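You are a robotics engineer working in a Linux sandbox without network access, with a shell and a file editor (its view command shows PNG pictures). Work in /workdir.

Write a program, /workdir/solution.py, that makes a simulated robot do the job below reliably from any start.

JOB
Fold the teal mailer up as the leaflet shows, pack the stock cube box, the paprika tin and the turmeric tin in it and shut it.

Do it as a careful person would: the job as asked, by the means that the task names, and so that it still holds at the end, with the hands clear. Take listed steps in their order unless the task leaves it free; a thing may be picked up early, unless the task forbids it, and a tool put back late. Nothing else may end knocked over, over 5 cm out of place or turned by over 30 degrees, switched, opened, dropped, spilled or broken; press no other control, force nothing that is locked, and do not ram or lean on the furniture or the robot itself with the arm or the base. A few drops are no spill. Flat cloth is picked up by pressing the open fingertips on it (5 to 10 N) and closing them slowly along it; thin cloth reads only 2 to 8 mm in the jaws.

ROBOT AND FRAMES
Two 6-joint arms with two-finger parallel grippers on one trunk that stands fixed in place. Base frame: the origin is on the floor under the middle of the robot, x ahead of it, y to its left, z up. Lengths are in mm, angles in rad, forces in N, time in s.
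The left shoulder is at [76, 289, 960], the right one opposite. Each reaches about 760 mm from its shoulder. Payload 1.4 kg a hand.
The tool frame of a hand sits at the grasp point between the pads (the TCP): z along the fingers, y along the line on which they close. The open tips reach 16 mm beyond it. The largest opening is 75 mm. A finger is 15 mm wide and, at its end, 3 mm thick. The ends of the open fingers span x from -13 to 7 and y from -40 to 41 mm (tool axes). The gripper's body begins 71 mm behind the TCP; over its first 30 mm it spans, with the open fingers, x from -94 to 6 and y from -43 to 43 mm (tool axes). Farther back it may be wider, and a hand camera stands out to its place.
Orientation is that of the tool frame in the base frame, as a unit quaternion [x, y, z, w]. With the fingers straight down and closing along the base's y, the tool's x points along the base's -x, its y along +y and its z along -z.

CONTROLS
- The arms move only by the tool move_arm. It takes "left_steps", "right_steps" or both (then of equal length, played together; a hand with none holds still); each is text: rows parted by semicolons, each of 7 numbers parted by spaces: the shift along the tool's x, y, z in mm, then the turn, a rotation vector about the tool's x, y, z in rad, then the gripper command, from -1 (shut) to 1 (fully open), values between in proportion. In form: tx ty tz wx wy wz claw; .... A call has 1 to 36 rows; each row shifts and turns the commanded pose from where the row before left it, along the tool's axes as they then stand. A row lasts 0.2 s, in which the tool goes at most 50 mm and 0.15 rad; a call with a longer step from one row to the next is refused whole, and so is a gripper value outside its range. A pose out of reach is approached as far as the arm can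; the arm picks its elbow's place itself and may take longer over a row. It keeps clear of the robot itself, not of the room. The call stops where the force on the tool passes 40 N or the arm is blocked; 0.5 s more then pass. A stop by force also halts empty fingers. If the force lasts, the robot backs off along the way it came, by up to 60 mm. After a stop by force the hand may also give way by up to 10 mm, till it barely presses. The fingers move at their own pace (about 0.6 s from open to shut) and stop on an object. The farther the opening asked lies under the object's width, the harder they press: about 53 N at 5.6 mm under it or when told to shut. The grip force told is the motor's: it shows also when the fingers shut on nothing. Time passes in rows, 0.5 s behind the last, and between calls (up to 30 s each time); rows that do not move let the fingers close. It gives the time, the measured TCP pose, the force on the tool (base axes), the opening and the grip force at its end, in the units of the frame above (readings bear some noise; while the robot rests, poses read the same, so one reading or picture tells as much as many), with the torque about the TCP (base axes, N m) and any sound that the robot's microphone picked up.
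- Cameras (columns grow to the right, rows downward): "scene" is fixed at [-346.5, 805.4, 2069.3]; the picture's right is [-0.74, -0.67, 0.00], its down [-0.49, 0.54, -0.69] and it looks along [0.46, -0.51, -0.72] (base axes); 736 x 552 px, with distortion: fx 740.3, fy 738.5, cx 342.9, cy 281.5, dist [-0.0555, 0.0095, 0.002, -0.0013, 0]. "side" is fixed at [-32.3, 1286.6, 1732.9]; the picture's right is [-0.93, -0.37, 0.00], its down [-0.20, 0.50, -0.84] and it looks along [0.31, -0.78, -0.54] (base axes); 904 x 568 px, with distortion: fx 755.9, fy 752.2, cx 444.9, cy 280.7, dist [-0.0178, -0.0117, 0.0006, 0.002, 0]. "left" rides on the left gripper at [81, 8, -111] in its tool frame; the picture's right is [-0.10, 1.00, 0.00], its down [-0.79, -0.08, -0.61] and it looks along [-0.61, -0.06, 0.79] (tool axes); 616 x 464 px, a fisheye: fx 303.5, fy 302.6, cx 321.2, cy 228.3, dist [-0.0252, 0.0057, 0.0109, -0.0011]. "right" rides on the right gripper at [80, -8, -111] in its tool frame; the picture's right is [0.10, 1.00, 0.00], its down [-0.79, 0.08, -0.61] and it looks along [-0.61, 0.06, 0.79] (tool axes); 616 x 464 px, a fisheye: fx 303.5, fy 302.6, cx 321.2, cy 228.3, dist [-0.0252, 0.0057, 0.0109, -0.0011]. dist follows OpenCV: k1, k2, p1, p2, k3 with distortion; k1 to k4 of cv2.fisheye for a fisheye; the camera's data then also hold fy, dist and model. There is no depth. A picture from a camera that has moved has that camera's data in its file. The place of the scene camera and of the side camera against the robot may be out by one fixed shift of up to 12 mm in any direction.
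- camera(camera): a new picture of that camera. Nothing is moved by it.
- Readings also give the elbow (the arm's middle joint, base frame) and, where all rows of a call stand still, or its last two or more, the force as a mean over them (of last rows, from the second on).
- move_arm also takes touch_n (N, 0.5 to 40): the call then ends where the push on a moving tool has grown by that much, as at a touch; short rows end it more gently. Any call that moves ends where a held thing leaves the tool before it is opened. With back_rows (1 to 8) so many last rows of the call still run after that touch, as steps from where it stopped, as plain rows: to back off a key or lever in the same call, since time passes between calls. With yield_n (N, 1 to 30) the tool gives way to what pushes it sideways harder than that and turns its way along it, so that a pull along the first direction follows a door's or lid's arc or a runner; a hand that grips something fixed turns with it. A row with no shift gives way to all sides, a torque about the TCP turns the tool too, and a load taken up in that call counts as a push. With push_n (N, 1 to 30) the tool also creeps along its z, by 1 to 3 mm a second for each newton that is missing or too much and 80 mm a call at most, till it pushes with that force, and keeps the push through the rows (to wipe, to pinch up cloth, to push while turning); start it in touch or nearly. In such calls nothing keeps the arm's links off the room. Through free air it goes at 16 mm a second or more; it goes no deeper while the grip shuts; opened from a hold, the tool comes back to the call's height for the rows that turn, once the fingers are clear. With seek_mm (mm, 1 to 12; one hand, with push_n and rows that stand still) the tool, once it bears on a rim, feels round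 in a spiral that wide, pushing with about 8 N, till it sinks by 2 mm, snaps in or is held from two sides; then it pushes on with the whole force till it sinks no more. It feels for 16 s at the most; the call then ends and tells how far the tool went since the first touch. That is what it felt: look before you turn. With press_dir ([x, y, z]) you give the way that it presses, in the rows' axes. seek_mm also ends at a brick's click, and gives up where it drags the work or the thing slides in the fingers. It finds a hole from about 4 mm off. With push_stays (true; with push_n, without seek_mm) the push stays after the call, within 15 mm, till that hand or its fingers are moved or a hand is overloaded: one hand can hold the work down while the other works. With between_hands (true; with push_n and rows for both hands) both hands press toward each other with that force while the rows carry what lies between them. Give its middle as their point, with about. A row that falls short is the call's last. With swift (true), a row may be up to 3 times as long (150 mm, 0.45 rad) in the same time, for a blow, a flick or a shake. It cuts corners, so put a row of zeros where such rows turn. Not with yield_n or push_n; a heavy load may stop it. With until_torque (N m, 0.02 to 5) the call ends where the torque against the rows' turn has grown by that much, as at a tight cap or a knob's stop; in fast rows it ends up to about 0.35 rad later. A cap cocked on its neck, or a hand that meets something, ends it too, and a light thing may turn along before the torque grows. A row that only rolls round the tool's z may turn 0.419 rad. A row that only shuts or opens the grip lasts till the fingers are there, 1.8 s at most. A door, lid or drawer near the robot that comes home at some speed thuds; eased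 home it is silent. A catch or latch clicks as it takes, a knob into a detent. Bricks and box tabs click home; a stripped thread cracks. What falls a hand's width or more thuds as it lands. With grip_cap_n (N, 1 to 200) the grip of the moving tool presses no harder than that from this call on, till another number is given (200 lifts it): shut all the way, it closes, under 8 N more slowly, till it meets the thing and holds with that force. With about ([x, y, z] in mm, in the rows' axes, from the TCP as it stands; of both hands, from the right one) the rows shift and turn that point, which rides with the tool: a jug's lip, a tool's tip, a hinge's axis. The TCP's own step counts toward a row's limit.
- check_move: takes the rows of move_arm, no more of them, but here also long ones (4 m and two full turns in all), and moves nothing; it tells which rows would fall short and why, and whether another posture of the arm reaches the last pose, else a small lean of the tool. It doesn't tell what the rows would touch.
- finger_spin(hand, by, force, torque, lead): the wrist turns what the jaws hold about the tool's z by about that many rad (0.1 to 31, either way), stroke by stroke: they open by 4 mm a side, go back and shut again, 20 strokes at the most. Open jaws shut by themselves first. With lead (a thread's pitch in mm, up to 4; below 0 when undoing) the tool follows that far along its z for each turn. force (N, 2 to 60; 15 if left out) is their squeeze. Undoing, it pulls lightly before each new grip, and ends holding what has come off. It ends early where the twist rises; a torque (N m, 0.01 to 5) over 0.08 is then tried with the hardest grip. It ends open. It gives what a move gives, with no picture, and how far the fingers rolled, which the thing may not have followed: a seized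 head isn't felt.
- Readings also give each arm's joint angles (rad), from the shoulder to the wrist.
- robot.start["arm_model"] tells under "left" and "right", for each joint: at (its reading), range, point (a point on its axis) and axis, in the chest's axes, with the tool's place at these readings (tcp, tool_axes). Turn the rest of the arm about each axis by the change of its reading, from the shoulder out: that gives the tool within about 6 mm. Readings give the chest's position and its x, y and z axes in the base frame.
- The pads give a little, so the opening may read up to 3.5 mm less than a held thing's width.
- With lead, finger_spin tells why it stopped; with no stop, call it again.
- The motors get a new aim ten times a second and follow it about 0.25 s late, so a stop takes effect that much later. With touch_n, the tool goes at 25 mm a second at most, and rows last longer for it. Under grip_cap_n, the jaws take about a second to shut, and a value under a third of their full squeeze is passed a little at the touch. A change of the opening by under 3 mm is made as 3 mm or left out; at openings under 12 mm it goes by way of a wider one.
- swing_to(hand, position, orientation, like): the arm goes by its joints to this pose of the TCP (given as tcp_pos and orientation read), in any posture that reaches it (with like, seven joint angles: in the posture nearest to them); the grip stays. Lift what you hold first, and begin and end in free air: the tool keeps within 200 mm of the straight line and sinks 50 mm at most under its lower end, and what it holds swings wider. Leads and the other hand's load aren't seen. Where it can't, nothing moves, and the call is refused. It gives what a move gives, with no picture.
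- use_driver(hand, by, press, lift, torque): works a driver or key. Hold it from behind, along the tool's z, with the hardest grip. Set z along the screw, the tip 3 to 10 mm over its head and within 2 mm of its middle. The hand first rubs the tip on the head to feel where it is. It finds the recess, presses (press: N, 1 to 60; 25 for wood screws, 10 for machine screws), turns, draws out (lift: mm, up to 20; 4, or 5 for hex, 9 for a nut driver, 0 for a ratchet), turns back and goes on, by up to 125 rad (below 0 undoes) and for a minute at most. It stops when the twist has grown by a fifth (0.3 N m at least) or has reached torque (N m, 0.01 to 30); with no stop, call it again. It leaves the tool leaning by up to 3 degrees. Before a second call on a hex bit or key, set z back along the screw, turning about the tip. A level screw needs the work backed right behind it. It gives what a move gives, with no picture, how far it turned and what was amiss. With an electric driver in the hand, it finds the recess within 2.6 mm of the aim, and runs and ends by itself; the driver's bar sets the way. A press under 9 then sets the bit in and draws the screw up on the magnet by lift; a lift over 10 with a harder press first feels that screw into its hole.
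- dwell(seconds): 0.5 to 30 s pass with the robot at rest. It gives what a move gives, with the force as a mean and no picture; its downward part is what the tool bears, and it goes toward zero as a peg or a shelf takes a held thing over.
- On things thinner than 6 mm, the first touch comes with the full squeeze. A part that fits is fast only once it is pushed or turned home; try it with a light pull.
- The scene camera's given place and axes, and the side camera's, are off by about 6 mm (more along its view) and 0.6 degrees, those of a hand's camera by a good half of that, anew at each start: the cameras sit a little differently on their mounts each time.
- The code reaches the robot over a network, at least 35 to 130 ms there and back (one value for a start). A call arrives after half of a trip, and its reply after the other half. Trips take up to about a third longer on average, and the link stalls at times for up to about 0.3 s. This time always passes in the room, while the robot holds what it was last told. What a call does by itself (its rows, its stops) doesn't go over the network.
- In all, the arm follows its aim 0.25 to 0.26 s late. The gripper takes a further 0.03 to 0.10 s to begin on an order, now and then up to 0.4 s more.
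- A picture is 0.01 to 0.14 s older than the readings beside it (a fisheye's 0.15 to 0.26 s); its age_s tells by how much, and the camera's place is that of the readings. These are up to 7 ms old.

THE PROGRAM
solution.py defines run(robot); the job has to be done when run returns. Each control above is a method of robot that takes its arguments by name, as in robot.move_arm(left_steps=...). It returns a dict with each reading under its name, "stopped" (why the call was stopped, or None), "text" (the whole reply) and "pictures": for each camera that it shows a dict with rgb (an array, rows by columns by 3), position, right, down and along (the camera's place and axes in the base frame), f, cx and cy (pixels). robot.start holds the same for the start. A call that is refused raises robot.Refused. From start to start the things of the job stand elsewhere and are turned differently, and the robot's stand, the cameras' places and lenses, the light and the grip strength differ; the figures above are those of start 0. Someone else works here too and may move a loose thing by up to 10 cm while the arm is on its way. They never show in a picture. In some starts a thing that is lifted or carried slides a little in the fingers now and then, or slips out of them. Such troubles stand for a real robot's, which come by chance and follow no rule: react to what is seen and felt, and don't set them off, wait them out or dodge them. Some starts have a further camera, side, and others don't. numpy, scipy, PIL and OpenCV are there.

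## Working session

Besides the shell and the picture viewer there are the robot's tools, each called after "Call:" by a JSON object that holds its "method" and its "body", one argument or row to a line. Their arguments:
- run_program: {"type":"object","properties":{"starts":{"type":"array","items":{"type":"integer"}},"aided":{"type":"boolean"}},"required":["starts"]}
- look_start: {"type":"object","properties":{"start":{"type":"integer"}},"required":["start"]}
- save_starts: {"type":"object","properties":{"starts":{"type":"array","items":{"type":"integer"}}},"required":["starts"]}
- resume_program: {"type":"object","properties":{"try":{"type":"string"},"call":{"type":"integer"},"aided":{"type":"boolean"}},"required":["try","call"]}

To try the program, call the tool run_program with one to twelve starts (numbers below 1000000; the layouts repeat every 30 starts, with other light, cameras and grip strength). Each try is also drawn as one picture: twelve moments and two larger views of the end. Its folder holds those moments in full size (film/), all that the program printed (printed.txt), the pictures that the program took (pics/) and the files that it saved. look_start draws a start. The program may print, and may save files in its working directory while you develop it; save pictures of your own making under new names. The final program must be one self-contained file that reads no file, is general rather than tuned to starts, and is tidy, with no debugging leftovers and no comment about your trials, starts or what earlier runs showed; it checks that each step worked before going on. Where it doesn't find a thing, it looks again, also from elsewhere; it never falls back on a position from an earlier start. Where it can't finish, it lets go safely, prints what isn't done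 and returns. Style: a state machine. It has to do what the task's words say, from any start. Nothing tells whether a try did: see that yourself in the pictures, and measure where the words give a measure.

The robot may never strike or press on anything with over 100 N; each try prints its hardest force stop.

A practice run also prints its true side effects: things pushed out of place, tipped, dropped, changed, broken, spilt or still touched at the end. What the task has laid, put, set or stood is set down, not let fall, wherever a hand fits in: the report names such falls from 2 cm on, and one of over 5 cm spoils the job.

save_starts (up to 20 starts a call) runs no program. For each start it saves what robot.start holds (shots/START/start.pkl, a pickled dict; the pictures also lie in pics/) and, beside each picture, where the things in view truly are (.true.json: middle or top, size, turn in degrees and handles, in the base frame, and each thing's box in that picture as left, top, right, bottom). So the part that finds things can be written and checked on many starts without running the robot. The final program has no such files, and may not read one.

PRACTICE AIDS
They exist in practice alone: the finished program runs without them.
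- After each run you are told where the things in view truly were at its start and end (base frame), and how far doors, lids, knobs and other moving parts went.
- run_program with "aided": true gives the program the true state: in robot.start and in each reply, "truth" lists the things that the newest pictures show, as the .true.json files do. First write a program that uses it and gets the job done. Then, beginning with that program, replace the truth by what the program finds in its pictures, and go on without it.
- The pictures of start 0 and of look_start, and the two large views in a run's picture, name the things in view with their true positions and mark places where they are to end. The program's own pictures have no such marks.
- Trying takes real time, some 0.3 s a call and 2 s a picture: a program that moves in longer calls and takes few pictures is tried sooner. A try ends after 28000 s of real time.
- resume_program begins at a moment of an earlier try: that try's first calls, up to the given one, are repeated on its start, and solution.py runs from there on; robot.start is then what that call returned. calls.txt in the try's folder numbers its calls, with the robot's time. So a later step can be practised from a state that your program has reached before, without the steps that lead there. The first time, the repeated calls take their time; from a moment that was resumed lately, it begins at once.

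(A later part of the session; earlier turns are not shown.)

```bash
cd /workdir && wc -l src/*.py && cat mk.sh && cat x_dev.py | head -80 && cat e.py
```

```text
   187 src/a_geom.py
   136 src/b_cam.py
   177 src/c_arm.py
    93 src/d_flat.py
   124 src/e_model.py
   265 src/f_room.py
   374 src/g_hands.py
   406 src/h_folds.py
    58 src/i_goods.py
   122 src/j_pack.py
   235 src/k_judge.py
   189 src/l_look.py
   109 src/m_job.py
     4 src/n_run.py
    56 src/z_dev.py
  2535 total
#!/bin/bash
# mk.sh exp.py : experiment program = library + aids + experiment
cat src/[a-y]_*.py src/z_dev.py "$@" > solution.py
import re,time,gzip
def pack_view(v):
    d={k:getattr(v,k) for k in('focal','centre','dist','fisheye','pose','name')};d['png']=cv2.imencode('.png',v.rgb)[1];d['hidden']=cv2.imencode('.png',np.uint8(v.hidden))[1];return d
class Dev(Job):
    aided=True;stop_at=None;record=True
    def __init__(s,robot):
        Job.__init__(s,robot);s.aided=bool(robot.start.get('truth'));s.log=open('log.txt','a',1);s.old={};s.n=0;s.t0=time.time();s.seen=[]
    def note(s,tag):
        t=tline(s.body.robot.last).split();old=s.old;new={}
        for w in t:
            k=w.split('=')[0] if '=' in w else 'M';new[k]=w if k=='M' else f"{k}={float(w.split('=')[1]):.0f}"
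        s.old={**old,**new};line=' '.join([tag,*[v for k,v in new.items() if old.get(k)!=v],*s.body.sounds])
        print(' ',re.sub(r' +',' ',re.sub(r'(\d)\.( |\])',r'\1\2',line)).replace('[ ','[').replace('-0 ','0 ').replace(',741,',',').replace(',t0)',')'),file=s.log);s.body.sounds.clear()
    def view(s,c):
        v=Job.view(s,c);s.seen.append(s.body.robot.last.get('truth'));s.seen=s.seen[-4:];return v
    def true_state(s,n):
        T={}
        for t in s.seen[-n:]: T.update({x['name']:x for x in t or []})
        return true_mailer({'truth':list(T.values())},s.mailer),T
    gauge=np.eye(4);limit=2200
    def gauged(s,m):
        F=s.gauge@m.frame;return Mailer((*F[:2,3],heading_of(F[:3,0])),m.angles)
    def search_goods(s,names):
        if s.room.board is None: s.regauge()
        Job.search_goods(s,names)
    def regauge(s):
        if s.aided: s.gauge=s.mailer.frame@inverse(s.true_state(2)[0].frame)
    def survey(s):
        first=s.room.board is None;Job.survey(s)
        if not first: s.regauge()
    def keep(s,views,kind,m=None):
        t,T=s.true_state(len(views));t=s.gauged(t) if 'teal mailer' in T else t
        if s.record: pickle.dump(dict(views=[pack_view(v) for v in views],kind=kind,step=s.step,guess=(s.mailer.place,s.mailer.angles),seen=(s.last_seen.place,s.last_seen.angles),true=(t.place,t.angles),T=T,gauge=s.gauge,latched=set(s.latched),goods={k:v.T for k,v in s.goods.items()}),open(f'rec_{s.body.robot.n:04d}.pkl','wb'))
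        return t
    def judge(s,views):
        t=s.keep(views,'inspect');m=Job.judge(s,views);x,y=state_of(m),state_of(t);e=x-y
        s.note('SEEN '+mline(m)+(f' ERR({e[0]:.0f},{e[1]:.0f},{e[2]:.0f}) '+' '.join(f"{SHORT[TN[n]]}:{a:.0f}/{b:.0f}" for n,a,b in zip(NAMES[1:],x[3:],y[3:]) if abs(a-b)>4) if s.aided else ''))
        return m
    def compare(s,views):
        try: Job.compare(s,views)
        except Moved: s.keep(views,'confirm');raise
    def on_recover(s):
        r=Job.on_recover(s);return State.GIVE_UP if s.mishaps>7 else r
    def on_inspect(s):
        r=Job.on_inspect(s);s.save(f'{s.body.robot.n:04d}')
        print(f'== {s.step} [{s.body.robot.n}] t{s.body.reading.get("time_s",0):.0f} real{time.time()-s.t0:.0f}',file=s.log)
        return State.END if s.tries[s.step]>=4 or s.body.reading['time_s']>s.limit or s.stop_at and s.step and re.search(s.stop_at,s.step) else r
    KEEP='gauge fixed goods board taken_at tries shifts mishaps latched unrolled step'.split()
    def save(s,name):
        pickle.dump(dict(n=s.body.robot.n,arms={h:{k:v for k,v in a.__dict__.items() if k!='chain'} for h,a in s.body.arms.items()},place=s.mailer.place,angles=s.mailer.angles,
            room=(s.room.edge,s.room.far),last=dict(LAST),keep={k:getattr(s,k) for k in s.KEEP if k not in('goods','board')},goods={k:v.T for k,v in s.goods.items()},board=s.room.board.T),open(f'ck_{name}.pkl','wb'))
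    def report(s):
        print(dict((k,v) for k,v in s.tries.items() if v>1),'shifts',sum(s.shifts.values()),'mishaps',s.mishaps,'end at',s.step,mline(s.mailer) if s.mailer else '')
def resume(robot,path,cls=None):
    d=pickle.load(open('/workdir/runs/'+path,'rb'));robot=Counted(robot,d['n'])
    if 'left_tcp_pos' not in robot.start: robot.start=robot.dwell(seconds=0.5)
    robot.start.setdefault('pictures',{});j=(cls or Dev)(robot);j.__dict__.update(d['keep']);LAST.update(d['last'])
    for h in SIDE: j.body[h].__dict__.update(d['arms'][h])
    j.mailer=j.last_seen=j.surveyed=Mailer(d['place'],d['angles']);j.room.edge,j.room.far=d['room'];j.goods.update({k:GOODS[k].at(T) for k,T in d['goods'].items()});j.room.board=BOARD.at(d['board'])
    return j
def run(robot):
    j=Dev(Counted(robot))
    try: j.run()
    except Exception:
        import traceback;print(traceback.format_exc()[-900:])
    j.report()
```

```bash
cd /workdir && cat src/m_job.py src/n_run.py
```

```text
# ---------------------------------------------------------------- the job

class State(Enum):
    SURVEY, INSPECT, WORK, SHIFT, RECOVER, GIVE_UP, END = range(7)


class Job(Looker):
    """A state machine: look, do the leaflet's first step that is not done yet, and look again."""

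    def __init__(self, robot):
        super().__init__(Body(robot))
        self.tries, self.shifts, self.mishaps = Counter(), Counter(), 0
        self.step, self.action = 'find the mailer and the goods', None
        self.better_place = self.trouble = None

    def leaflet(self):
        """The steps that are still to do, in their order."""
        a = self.mailer.angles

        def short(name, step, angle):
            return a[name] < angle - 3 * self.tries[step]
        if all(angle < 45 for name, angle in a.items() if 'ear' in name):
            if a['back'] < 12 and a['left wing'] < 10:
                yield 'lift the left wing', self.pinch_wing
            if a['back'] < 48:
                yield 'raise the back wall', self.raise_back
            if short('back', 'set the back wall', 90 if a['front'] < 45 else 79):
                yield 'set the back wall', self.press_back
            if a['front'] < 16:
                yield 'crease the front wall', partial(self.kink, 'front', 65)
            if short('front', 'set the front wall', 91):
                yield 'set the front wall', self.press_front
        for hand, end in product(SIDE, ('back', 'front')):
            if hand not in self.latched and a[f'{hand} outer'] < 45 and short(f'{hand} {end} ear', f'turn the {hand} {end} ear in', 76):
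                yield f'turn the {hand} {end} ear in', partial(self.turn_ear, hand, end)
        for hand in ('right', 'left'):
            if hand not in self.latched:
                if a[f'{hand} wing'] > 8:
                    yield f'flatten the {hand} wing', partial(self.twist, [hand], f'{hand} wing', -22)
                if a[f'{hand} outer'] < 6:
                    yield f'crease the {hand} side', partial(self.kink, f'{hand} outer', 27)
                yield f'roll the {hand} side in', partial(self.roll_side, hand)
        if not self.tries['tuck the flap in']:
            if a['flap'] < 50:
                yield 'fold the flap', partial(self.twist, list(SIDE), 'flap', 118, -30)
            for hand in ('right', 'left'):
                if short(f'{hand} wing', f'fold the {hand} wing', 94):
                    yield f'fold the {hand} wing', partial(self.crimp_wing, hand)
            for name in sorted(GOODS, key=lambda name: np.linalg.norm(self.goods[name].T[:3, 3] - self.body['right'].chain.shoulder)):
                if not self.packed(name):
                    yield f'pack the {name}', partial(self.pack, name)
        if a['lid'] < 64:
            yield 'tuck the flap in', self.tuck
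        if a['lid'] < 86:
            yield 'press the lid shut', self.press_lid

    def on_survey(self):
        self.survey()
        return State.INSPECT

    def on_inspect(self):
        unseen = self.inspect()
        for name in unseen:
            if self.step == f'pack the {name}':
                self.search_goods([name])
        self.step, self.action = next(self.leaflet(), (None, None))
        return State.END if self.step is None else State.WORK if self.tries[self.step] < 5 else State.GIVE_UP

    def on_work(self):
        self.may_move = self.shifts[self.step] < 2 + self.tries[self.step]
        self.tries[self.step] += 1
        try:
            self.action()
        except Misplaced as misplaced:
            self.tries[self.step] -= 1
            self.better_place = misplaced.args[0]
            return State.SHIFT
        return State.INSPECT

    def on_shift(self):
        self.shifts[self.step] += 1
        self.shift_to(self.better_place)
        flat = max(self.mailer.angles.values()) < 5
        return State.SURVEY if flat and np.linalg.norm((self.mailer.place - self.surveyed.place)[:2]) > 90 else State.INSPECT

    def on_recover(self):
        self.mishaps += 1
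        if self.mishaps > 25:
            return State.GIVE_UP
        if self.mailer is not None:
            self.put_back()
            self.back_off('other arm' in str(self.trouble))
        return State.INSPECT if self.room.board else State.SURVEY

    def on_give_up(self):
        with suppress(Trouble):
            self.park()
        print(f'Not done: {self.step}, and all that follows it. Last trouble: {self.trouble or "the step had no effect"}.')
        return State.END

    def run(self, state=State.SURVEY):
        while state is not State.END:
            try:
                state = getattr(self, 'on_' + state.name.lower())()
            except (Trouble, self.body.robot.Refused) as trouble:
                self.note(f'TROUBLE {trouble}')
                self.trouble, state = trouble, State.RECOVER


def run(robot):
    Job(robot).run()
```

```bash
cd /workdir && cat src/g_hands.py
```

```text
# ---------------------------------------------------------------- working with the hands

UP = vec(0, 0, 1)
LEVEL = vec(1, 1, 0)
HOLDING = 14.0
GRIP = 25.0
HOME, HOME_SPREAD = vec(420, 60, 0), vec(50, 120, 18)
EASY, UNEASY, WORTH_MOVING, TIGHTEST = 5.0, 7.0, 3.5, -7.0


class Misplaced(Exception):
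    """The mailer lies badly for a step. The argument is a better place."""


class Cramped(Trouble):
    """No plan for a step keeps clear of everything."""


class Moved(Trouble):
    """Something is no longer where it was seen."""


def unease(place):
    return np.sum(strangeness((place - HOME) / HOME_SPREAD) ** 2)


def attitude(mailer, heading, back, left):
    """A hand that points down, is turned by a heading and then leans to the mailer's back and left."""
    return mailer.frame[:3, :3] @ turn(np.radians([-left, back, 0])) @ rz(heading) @ DOWN


def touching(R, point, towards, width=0.0, finger=0):
    """The pose in which the shut tips, or the tip of one finger (+1 or -1), bear on a point from a direction."""
    corners = FINGERTIP + (0, width / 2, 0)
    corners = (corners * (1, finger, 1) if finger else np.vstack([corners, corners * (1, -1, 1)])) @ R.T
    middle = corners.mean(0)
    return pose(R, point - middle - towards * ((corners - middle) @ towards).max())


def beneath(T, mailer, name):
    """The pose of a shut hand, lowered away from a panel till the panel's edge just lies on the fingers."""
    points = carry(mailer.fold(name), COVERS[name] - (0, 0, 1.5))
    for _ in range(12):
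        gap = gap_to_points(T, 0.0, points, 0.0)
        if gap > -0.3:
            break
        T = shifted(T, 1.1 * gap * mailer.inward(name))
    return T


def edgewise(lean, facing):
    """A hand that points along a panel's -u, turned in the panel's plane, with a finger on either face."""
    return rz(lean) @ np.array([[0, 0, -1], [-facing, 0, 0], [0, facing, 0]])


def astride(mailer, name, r, along, lean, tilt, facing, gap, push=(0, 0, 0)):
    """The step that has one fingertip on a folding panel, r from its crease, and the other a gap behind its parent."""
    parent, hinge, _ = PANELS[name]
    F, point = mailer.fold(parent) @ hinge, carry(mailer.fold(name) @ hinge, (r, along, -1.5))
    R = F[:3, :3] @ ry(lean) @ edgewise(0, facing) @ ry(-tilt)
    width = np.clip(((point - F[:3, 3]) @ F[:3, 2] + 1.5 + gap) / cosd(lean), 0, 75)
    return Step(touching(R, point, mailer.inward(name), width, facing), push, width, facing * width / 2)


def lowest(T, width):
    """The height of the lowest corner of the fingertips."""
    corners = FINGERTIP + (0, width / 2, 0)
    return carry(T, np.vstack([corners, corners * (1, -1, 1)]))[:, 2].min()


def shifted(T, by):
    return pose(p=by) @ T


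def about(T, axis, degrees):
    """The turn about an axis through the origin of a pose."""
    return pose(turn(np.radians(degrees) * axis), T[:3, 3]) @ pose(p=-T[:3, 3])


def drawn_back(T, mm):
    return T @ pose(p=(0, 0, -mm))


def holder(hand, heading, back, out, spread=(35, 15, 15)):
    """Free values for the attitude of a hand that holds something down."""
    s = SIDE[hand]
    return dict(zip(('hold heading', 'hold back', 'hold left'), zip((s * heading, back, s * out), spread)))


def holding(m, p, u, v, w=3.0):
    """Steps that bring the shut tips down on a spot: above it, just over it, and pressing."""
    T = touching(attitude(m, p['hold heading'], p['hold back'], p['hold left']), m.spot('floor', u, v, w), -UP)
    return [Step(shifted(drawn_back(T, 50), 8 * UP), width=0.0), Step(shifted(T, 4 * UP), width=0.0, speed=70),
            Step(T, -HOLDING * UP, width=0.0, speed=25)]


def on_floor(m, p, v):
    return holding(m, p, np.clip(p['hold u'], -42, 42), np.clip(v, -76, 76))


def by_flap(hand, facing, p, mailers):
    """Steps of a hand that takes the flap: clear of it, holding it in each pose of the mailer, and clear again."""
    grip = pose(edgewise(SIDE[hand] * p['grip lean'], facing), (261, SIDE[hand] * np.clip(p['grip v'], -64, 64), 1.5))
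    poses = [m.fold('flap') @ grip for m in mailers]
    return [Step(T, width=width) for T, width in zip([drawn_back(poses[0], 55), *poses, drawn_back(poses[-1], 55)],
                                                     [56.0, 56.0] + [0.0] * (len(poses) - 2) + [56.0, 56.0])]


BOW = {'bow x': (0, 30), 'bow y': (0, 30)}


def stops_to(m, goal, p, count, lift=0.0):
    """The mailer on its way to a goal, which may bow round what is in between."""
    return [m.moved(m.place + t * (goal - m.place) + 4 * t * (1 - t) * vec(p['bow x'], p['bow y'], 0), lift) for t in np.linspace(0, 1, count)]


class Script:
    """The path of a working hand by phases, each a list of (mailer, step), and the steps of the hand that holds."""

    def __init__(self, hand, hold, inward, bearing, outward, finish=(), brace=0.4):
        self.hand, self.hold, self.finish, self.brace = hand, hold, finish, brace
        self.inward, self.bearing, self.outward = inward, bearing, outward

    def __iter__(self):
        path = [*self.inward, *self.bearing, *self.finish, *self.outward]
        for k, (m, step) in enumerate(path):
            yield m, {self.hand: step, **({OTHER[self.hand]: self.hold[2 * (0 < k < len(path) - 1)]} if self.hold else {})}


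class Hands:
    """Planned moves of the two hands round the mailer."""

    def __init__(self, body):
        self.body, self.room, self.mailer = body, Room(body), None
        self.go, self.may_move = body.move, True

    def travel(self, hand, goal, width):
        vias = self.room.route(hand, goal, width, self.mailer)
        self.go({hand: [Step(T, width=width) for T in vias + vias[-1:]]}, speed=170, spin=0.6, by_joints=True, grip_cap_n=GRIP)

    def rest(self, hand):
        s = SIDE[hand]
        place = vec(290, s * max(s * self.mailer.place[1] + 270, 230), 950)
        self.travel(hand, pose(rz(-45 * s) @ ry(-5) @ DOWN, place), 0.0)

    def in_way(self, hand, steps):
        """How near the other arm stands to where these steps take a hand."""
        return gap_between(self.room.ordered(hand, steps), self.room.standing(OTHER[hand])[1]).min()

    def arrive(self, goals):
        """Take hands to their steps, first the one whose place is free."""
        order = sorted(goals, key=lambda hand: -min(self.in_way(hand, [goals[hand]]), 40))
        if self.in_way(order[0], [goals[order[0]]]) < 14:
            self.rest(OTHER[order[0]])
        for hand in order:
            try:
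                self.travel(hand, goals[hand].T, goals[hand].width)
            except Blocked:
                self.rest(OTHER[hand])
                self.travel(hand, goals[hand].T, goals[hand].width)
                if hand != order[0]:
                    self.travel(order[0], goals[order[0]].T, goals[order[0]].width)

    def make_room(self, hand, steps):
        if self.in_way(hand, steps) < 60:
            self.rest(OTHER[hand])

    def clearance(self, hand):
        """How far a hand is from the mailer and the table, up to 25 mm."""
        arm = self.body[hand]
        return gap_to_points(arm.now, arm.width, np.vstack([self.mailer.cloud, arm.now[:3, 3] * LEVEL + TABLE * UP]), 0.0)

    def attempt(self, hand, paths, **options):
        """Take a hand along the first of some paths that the robot lets it go."""
        for path in paths:
            with suppress(Trouble):
                return self.go({hand: path}, **options)

    def part(self):
        """Take the arms away from each other: a free hand steps aside, one at the card tips about its fingertips."""
        for hand in sorted(SIDE, key=self.clearance, reverse=True):
            arm, s, wrist = self.body[hand], SIDE[hand], (-44, 0, -166)
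            if self.clearance(hand) > 22:
                self.attempt(hand, [shifted(arm.now, by) for by in ((0, 38 * s, 10), (0, 20 * s, 35), (-30, 25 * s, 0), (30, 25 * s, 0))], speed=240)
            else:
                axis = unit(np.cross(-arm.now[:3, 2], carry(arm.now, wrist) - carry(self.body[OTHER[hand]].now, wrist)))
                tipped = about(arm.now @ pose(p=TIP), axis, 7) @ arm.now
                self.attempt(hand, [Step(tipped, width=min(75.0, arm.width + 8) * (arm.width > 1.2))], spin=0.7)

    def back_off(self, crowded):
        """Let go of whatever card the fingers hold, and draw both hands back along their fingers."""
        order = sorted(SIDE, key=lambda hand: self.body[hand].width < 1.2)
        for arm in self.body.arms.values():
            arm.rebase()
        if crowded or gap_between(*(self.room.standing(hand)[0] for hand in SIDE)) < 12:
            self.part()
        for hand in order:
            T, width = self.body[hand].now, min(75.0, self.body[hand].width + 20) * (self.body[hand].width > 1.2)
            if self.clearance(hand) < 22:
                self.attempt(hand, [[Step(T, width=width)] * 3 + [Step(shifted(drawn_back(T, out), up * UP))]
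                                    for out, up in ((70, 15), (45, 5), (0, 45), (20, 0))], speed=60)

    def plan(self, ways, movable=True, mailer=None):
        """The best of several ways, each a builder of moments with its free values. It may call for a better place."""
        m, placing = mailer or self.mailer, dict(zip(('x', 'y', 'yaw'), zip(HOME, HOME_SPREAD)))

        def solved(way, first, tries=1):
            build, free = way

            def made(p):
                return build(m.moved([p[key] for key in placing]) if 'x' in p else m, p)
            cost, margin, p = self.room.best(made, {**free, **placing} if 'x' in first else free, first, tries)
            return cost, margin, p, made(p), way

        def search(firsts):
            found = []
            for first, way in product(firsts, ways):
                found.append(solved(way, first))
                if found[-1][0] < EASY:
                    return found[-1]
            return min((solved(way, p, 3) for _, _, p, _, way in sorted(found, key=itemgetter(0))[:2]), key=itemgetter(0))
        cost, margin, p, moments, _ = search([{}])
        self.moments = list(moments)
        self.note(f'plan {cost:.1f} m{margin:.1f} ' + ' '.join(f'{v:.0f}' for v in p.values()))
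        cost += unease(m.place)
        if movable and self.may_move and cost > UNEASY:
            there = search([dict(zip(placing, self.roomy_place(m, yaw))) for yaw in (0, -22, 22)])
            self.note(f'plan there {there[0]:.1f} m{there[1]:.1f} ' + ' '.join(f'{v:.0f}' for v in there[2].values()))
            if 1.2 * there[0] + WORTH_MOVING < cost:
                raise Misplaced(vec(*(there[2][key] for key in placing)))
        if margin < TIGHTEST:
            raise Cramped('there is no room for the hands')
        return moments

    def roomy_place(self, m, yaw):
        """The handiest place at which the mailer would lie well with some yaw."""
        places = [vec(x, y, yaw) for x in range(340, 540, 20) for y in range(60, 280, 20)]
        return min(places, key=lambda place: unease(place) + max(0, 10 - self.room.berth(m.moved(place))))

    def confirm(self):
        pass

    def take(self, hand, T):
        self.go({hand: [Step(T), *[Step(T, width=w) for w in (40, 25, 12, 0, 0, 0)]]}, speed=70)
        self.holds_card(hand)

    def holds_card(self, hand):
        self.note(f'took w{self.body[hand].width:.1f}')
        if not 1.0 < self.body[hand].width < 6:
            raise Trouble('the fingers did not shut on the card')

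    def release(self, hand, at, above):
        self.go({hand: [Step(at), Step(at), *[Step(at, width=w) for w in (15, 40, 56, 56)], Step(above, speed=90)]}, speed=30, spin=0.2)

    def carry_to(self, goal):
        """Take the mailer by its flap to another place."""
        m = self.mailer

        def way(hand, facing, lean):
            def build(m, p):
                m = m.bent({}, ('flap',))
                stops = [m, *stops_to(m, goal, p, 5, 8), m.moved(goal)]
                return [(stop, {hand: step}) for stop, step in zip(stops[:1] + stops + stops[-1:], by_flap(hand, facing, p, stops))]
            return build, {'grip lean': (lean, 25), 'grip v': (0.55 * lean, 20), **BOW}
        hands = sorted(SIDE, key=lambda hand: -SIDE[hand] * (m.place[1] + goal[1]))
        moments = self.plan_move([way(hand, facing * SIDE[hand], lean) for lean, facing, hand in product((25, 75), (1, -1), hands)])
        hand, steps = next(iter(moments[0][1])), [step for _, steps in moments for step in steps.values()]
        self.make_room(hand, steps)
        self.arrive({hand: steps[0]})
        self.confirm()
        self.take(hand, steps[1].T)
        self.go({hand: steps[2:-2]}, speed=60, spin=0.25)
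        self.note('carried')
        self.mailer = Mailer(moments[-1][0].place, m.angles)
        self.release(hand, steps[-2].T, steps[-1].T)

    def plan_move(self, ways):
        """A move of the mailer on which it nowhere lies much worse than it does now."""
        moments = self.plan(ways, False)
        margins = self.room.margins(moments)
        if margins[:, :-1].min() < -3 or margins[:, -1].min() < min(0, margins[0, -1]) - 7:
            raise Cramped('the mailer cannot be moved there')
        return moments

    def fold(self, script, finish, grip=GRIP):
        """One hand holds the mailer; the other goes in, bears on the card, dwells and comes out."""
        hand, other, down = script.hand, OTHER[script.hand], script.hold
        inward, bearing, outward = script.inward, script.bearing, script.outward
        self.arrive({other: down[0], hand: inward[0][1]})
        self.confirm()
        self.go({other: down[1:]})
        table = self.enter(hand, [step for _, step in inward[1:]], grip)
        slid, reached = self.bear(hand, [step.changed(table) for _, step in inward[-1:] + bearing], down[2], script.brace)
        down = [step.changed(slid) for step in down]
        if reached < len(bearing) - 1.5:
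            outward = [(m, Step(step.T, width=step.width)) for m, step in (inward[:1] + bearing)[int(reached)::-1]]
        elif callable(finish):
            slid = finish(hand, down[2]) - bearing[-1][1].tip()
        else:
            self.body.dwell(finish)
        self.note('held')
        self.go({hand: [step.changed(slid) for _, step in outward], other: down[2]}, speed=70)
        self.go({other: down[1::-1]})
        self.mailer = Mailer(outward[-1][0].place + slid * LEVEL, outward[-1][0].angles)

    def fold_alone(self, script, seconds):
        """One hand goes in, bears on the card, dwells and comes out; the mailer's own footing takes the load."""
        hand = script.hand
        self.make_room(hand, [steps[hand] for _, steps in script])
        self.arrive({hand: script.inward[0][1]})
        self.confirm()
        self.go({hand: [step for _, step in script.inward[1:]]}, speed=60)
        self.bear(hand, [step for _, step in script.inward[-1:] + script.bearing])
        self.body.dwell(seconds)
        self.note('held')
        self.go({hand: [step for _, step in script.outward]}, speed=60)
        self.mailer = Mailer(self.mailer.place, script.outward[-1][0].angles)

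    def bear(self, hand, steps, hold=None, brace=0.0):
        """Follow steps against the card's spring, pushing harder where the hand lags. Gives how far the mailer slid and the hand got."""
        arm, holder, last = self.body[hand], self.body[OTHER[hand]], len(steps) - 1
        pin, slid, extra, done, way, weight = hold and hold.tip(holder.now), np.zeros(3), np.zeros(3), 0.0, np.zeros(3), 0.0
        for _ in range(last + 6):
            aim = min(done + 1, last)
            k = min(int(aim - 1e-6), last - 1)
            stride = steps[k + 1].tip() - steps[k].tip()
            length = max(np.linalg.norm(stride), 1.0)
            extra, way = turn(np.cross(way, stride / length)) @ extra, stride / length
            step = steps[k].towards(steps[k + 1], aim - k).changed(slid, extra)
            weight = np.clip(weight + 0.6 * (holder.force[2] - HOLDING - 1), -5, 8)
            counter = capped(-brace * step.push[:3] * LEVEL - 0.15 * slid, 9 * brace) + weight * UP
            self.go({hand: step, OTHER[hand]: hold.changed(force=counter)} if hold else {hand: step}, speed=60)
            moved = (hold.tip(holder.now) - pin) * LEVEL if hold else slid
            lag, slid = step.tip() - step.tip(arm.now) + moved - slid, moved
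            self.note(f'{aim:.1f} lag{np.round(self.mailer.frame[:3, :3].T @ lag)} P{np.round(self.mailer.frame[:3, :3].T @ step.push[:3])} H{holder.force[2]:.0f} s{np.linalg.norm(slid):.0f}' + (f' w{arm.width:.0f}/{step.width:.0f}' if 0 < step.width < 75 else ''))
            done = aim - np.clip((lag @ way - 4) / length, 0, 0.8)
            extra = capped(0.85 * extra + 0.13 * lag, 7.0)
            if aim == last and lag @ way < 3:
                break
        return slid, done

    def enter(self, hand, steps, grip):
        """Go in. A step that dips under the table's top feels its height; the steps after it skim over that."""
        arm, table, trim = self.body[hand], None, 0.0

        def lowered(step, by):
            self.go({hand: step.changed(-by * UP)}, speed=50, grip_cap_n=grip)
            return lowest(arm.now, step.width) - TABLE
        for step in steps:
            depth = TABLE - lowest(step.T, step.width)
            height = lowered(step, -trim - (table or 0.0))
            if table is not None:
                self.note(f'enter h{height - table:.1f}/{-depth:.1f} table {table:.1f} off{np.round(self.mailer.frame[:3, :3].T @ (step.tip(arm.now) - step.tip()))} F{arm.force[2]:.0f}')
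            if depth > 1:
                for more in (4, 8, 12, 16):
                    table, height = height, lowered(step, more)
                    self.note(f'felt {table:.1f} {height:.1f}')
                    if height > table - 1.5:
                        break
            elif table is not None:
                trim = np.clip(trim - 0.7 * (height - table + depth), -7, 4)
        astray = np.linalg.norm(steps[-1].tip(arm.now) - steps[-1].tip(arm.meant))
        self.note(f'entered {astray:.1f}')
        if astray > 12:
            raise Trouble(f'the {hand} hand has run into the card')
        if steps[0].width > 0 == steps[-1].width:
            self.go({hand: [Step(arm.meant, width=0.0)] * 2})
            self.holds_card(hand)
        return (table or 0.0) * UP

    def note(self, tag):
        pass
```

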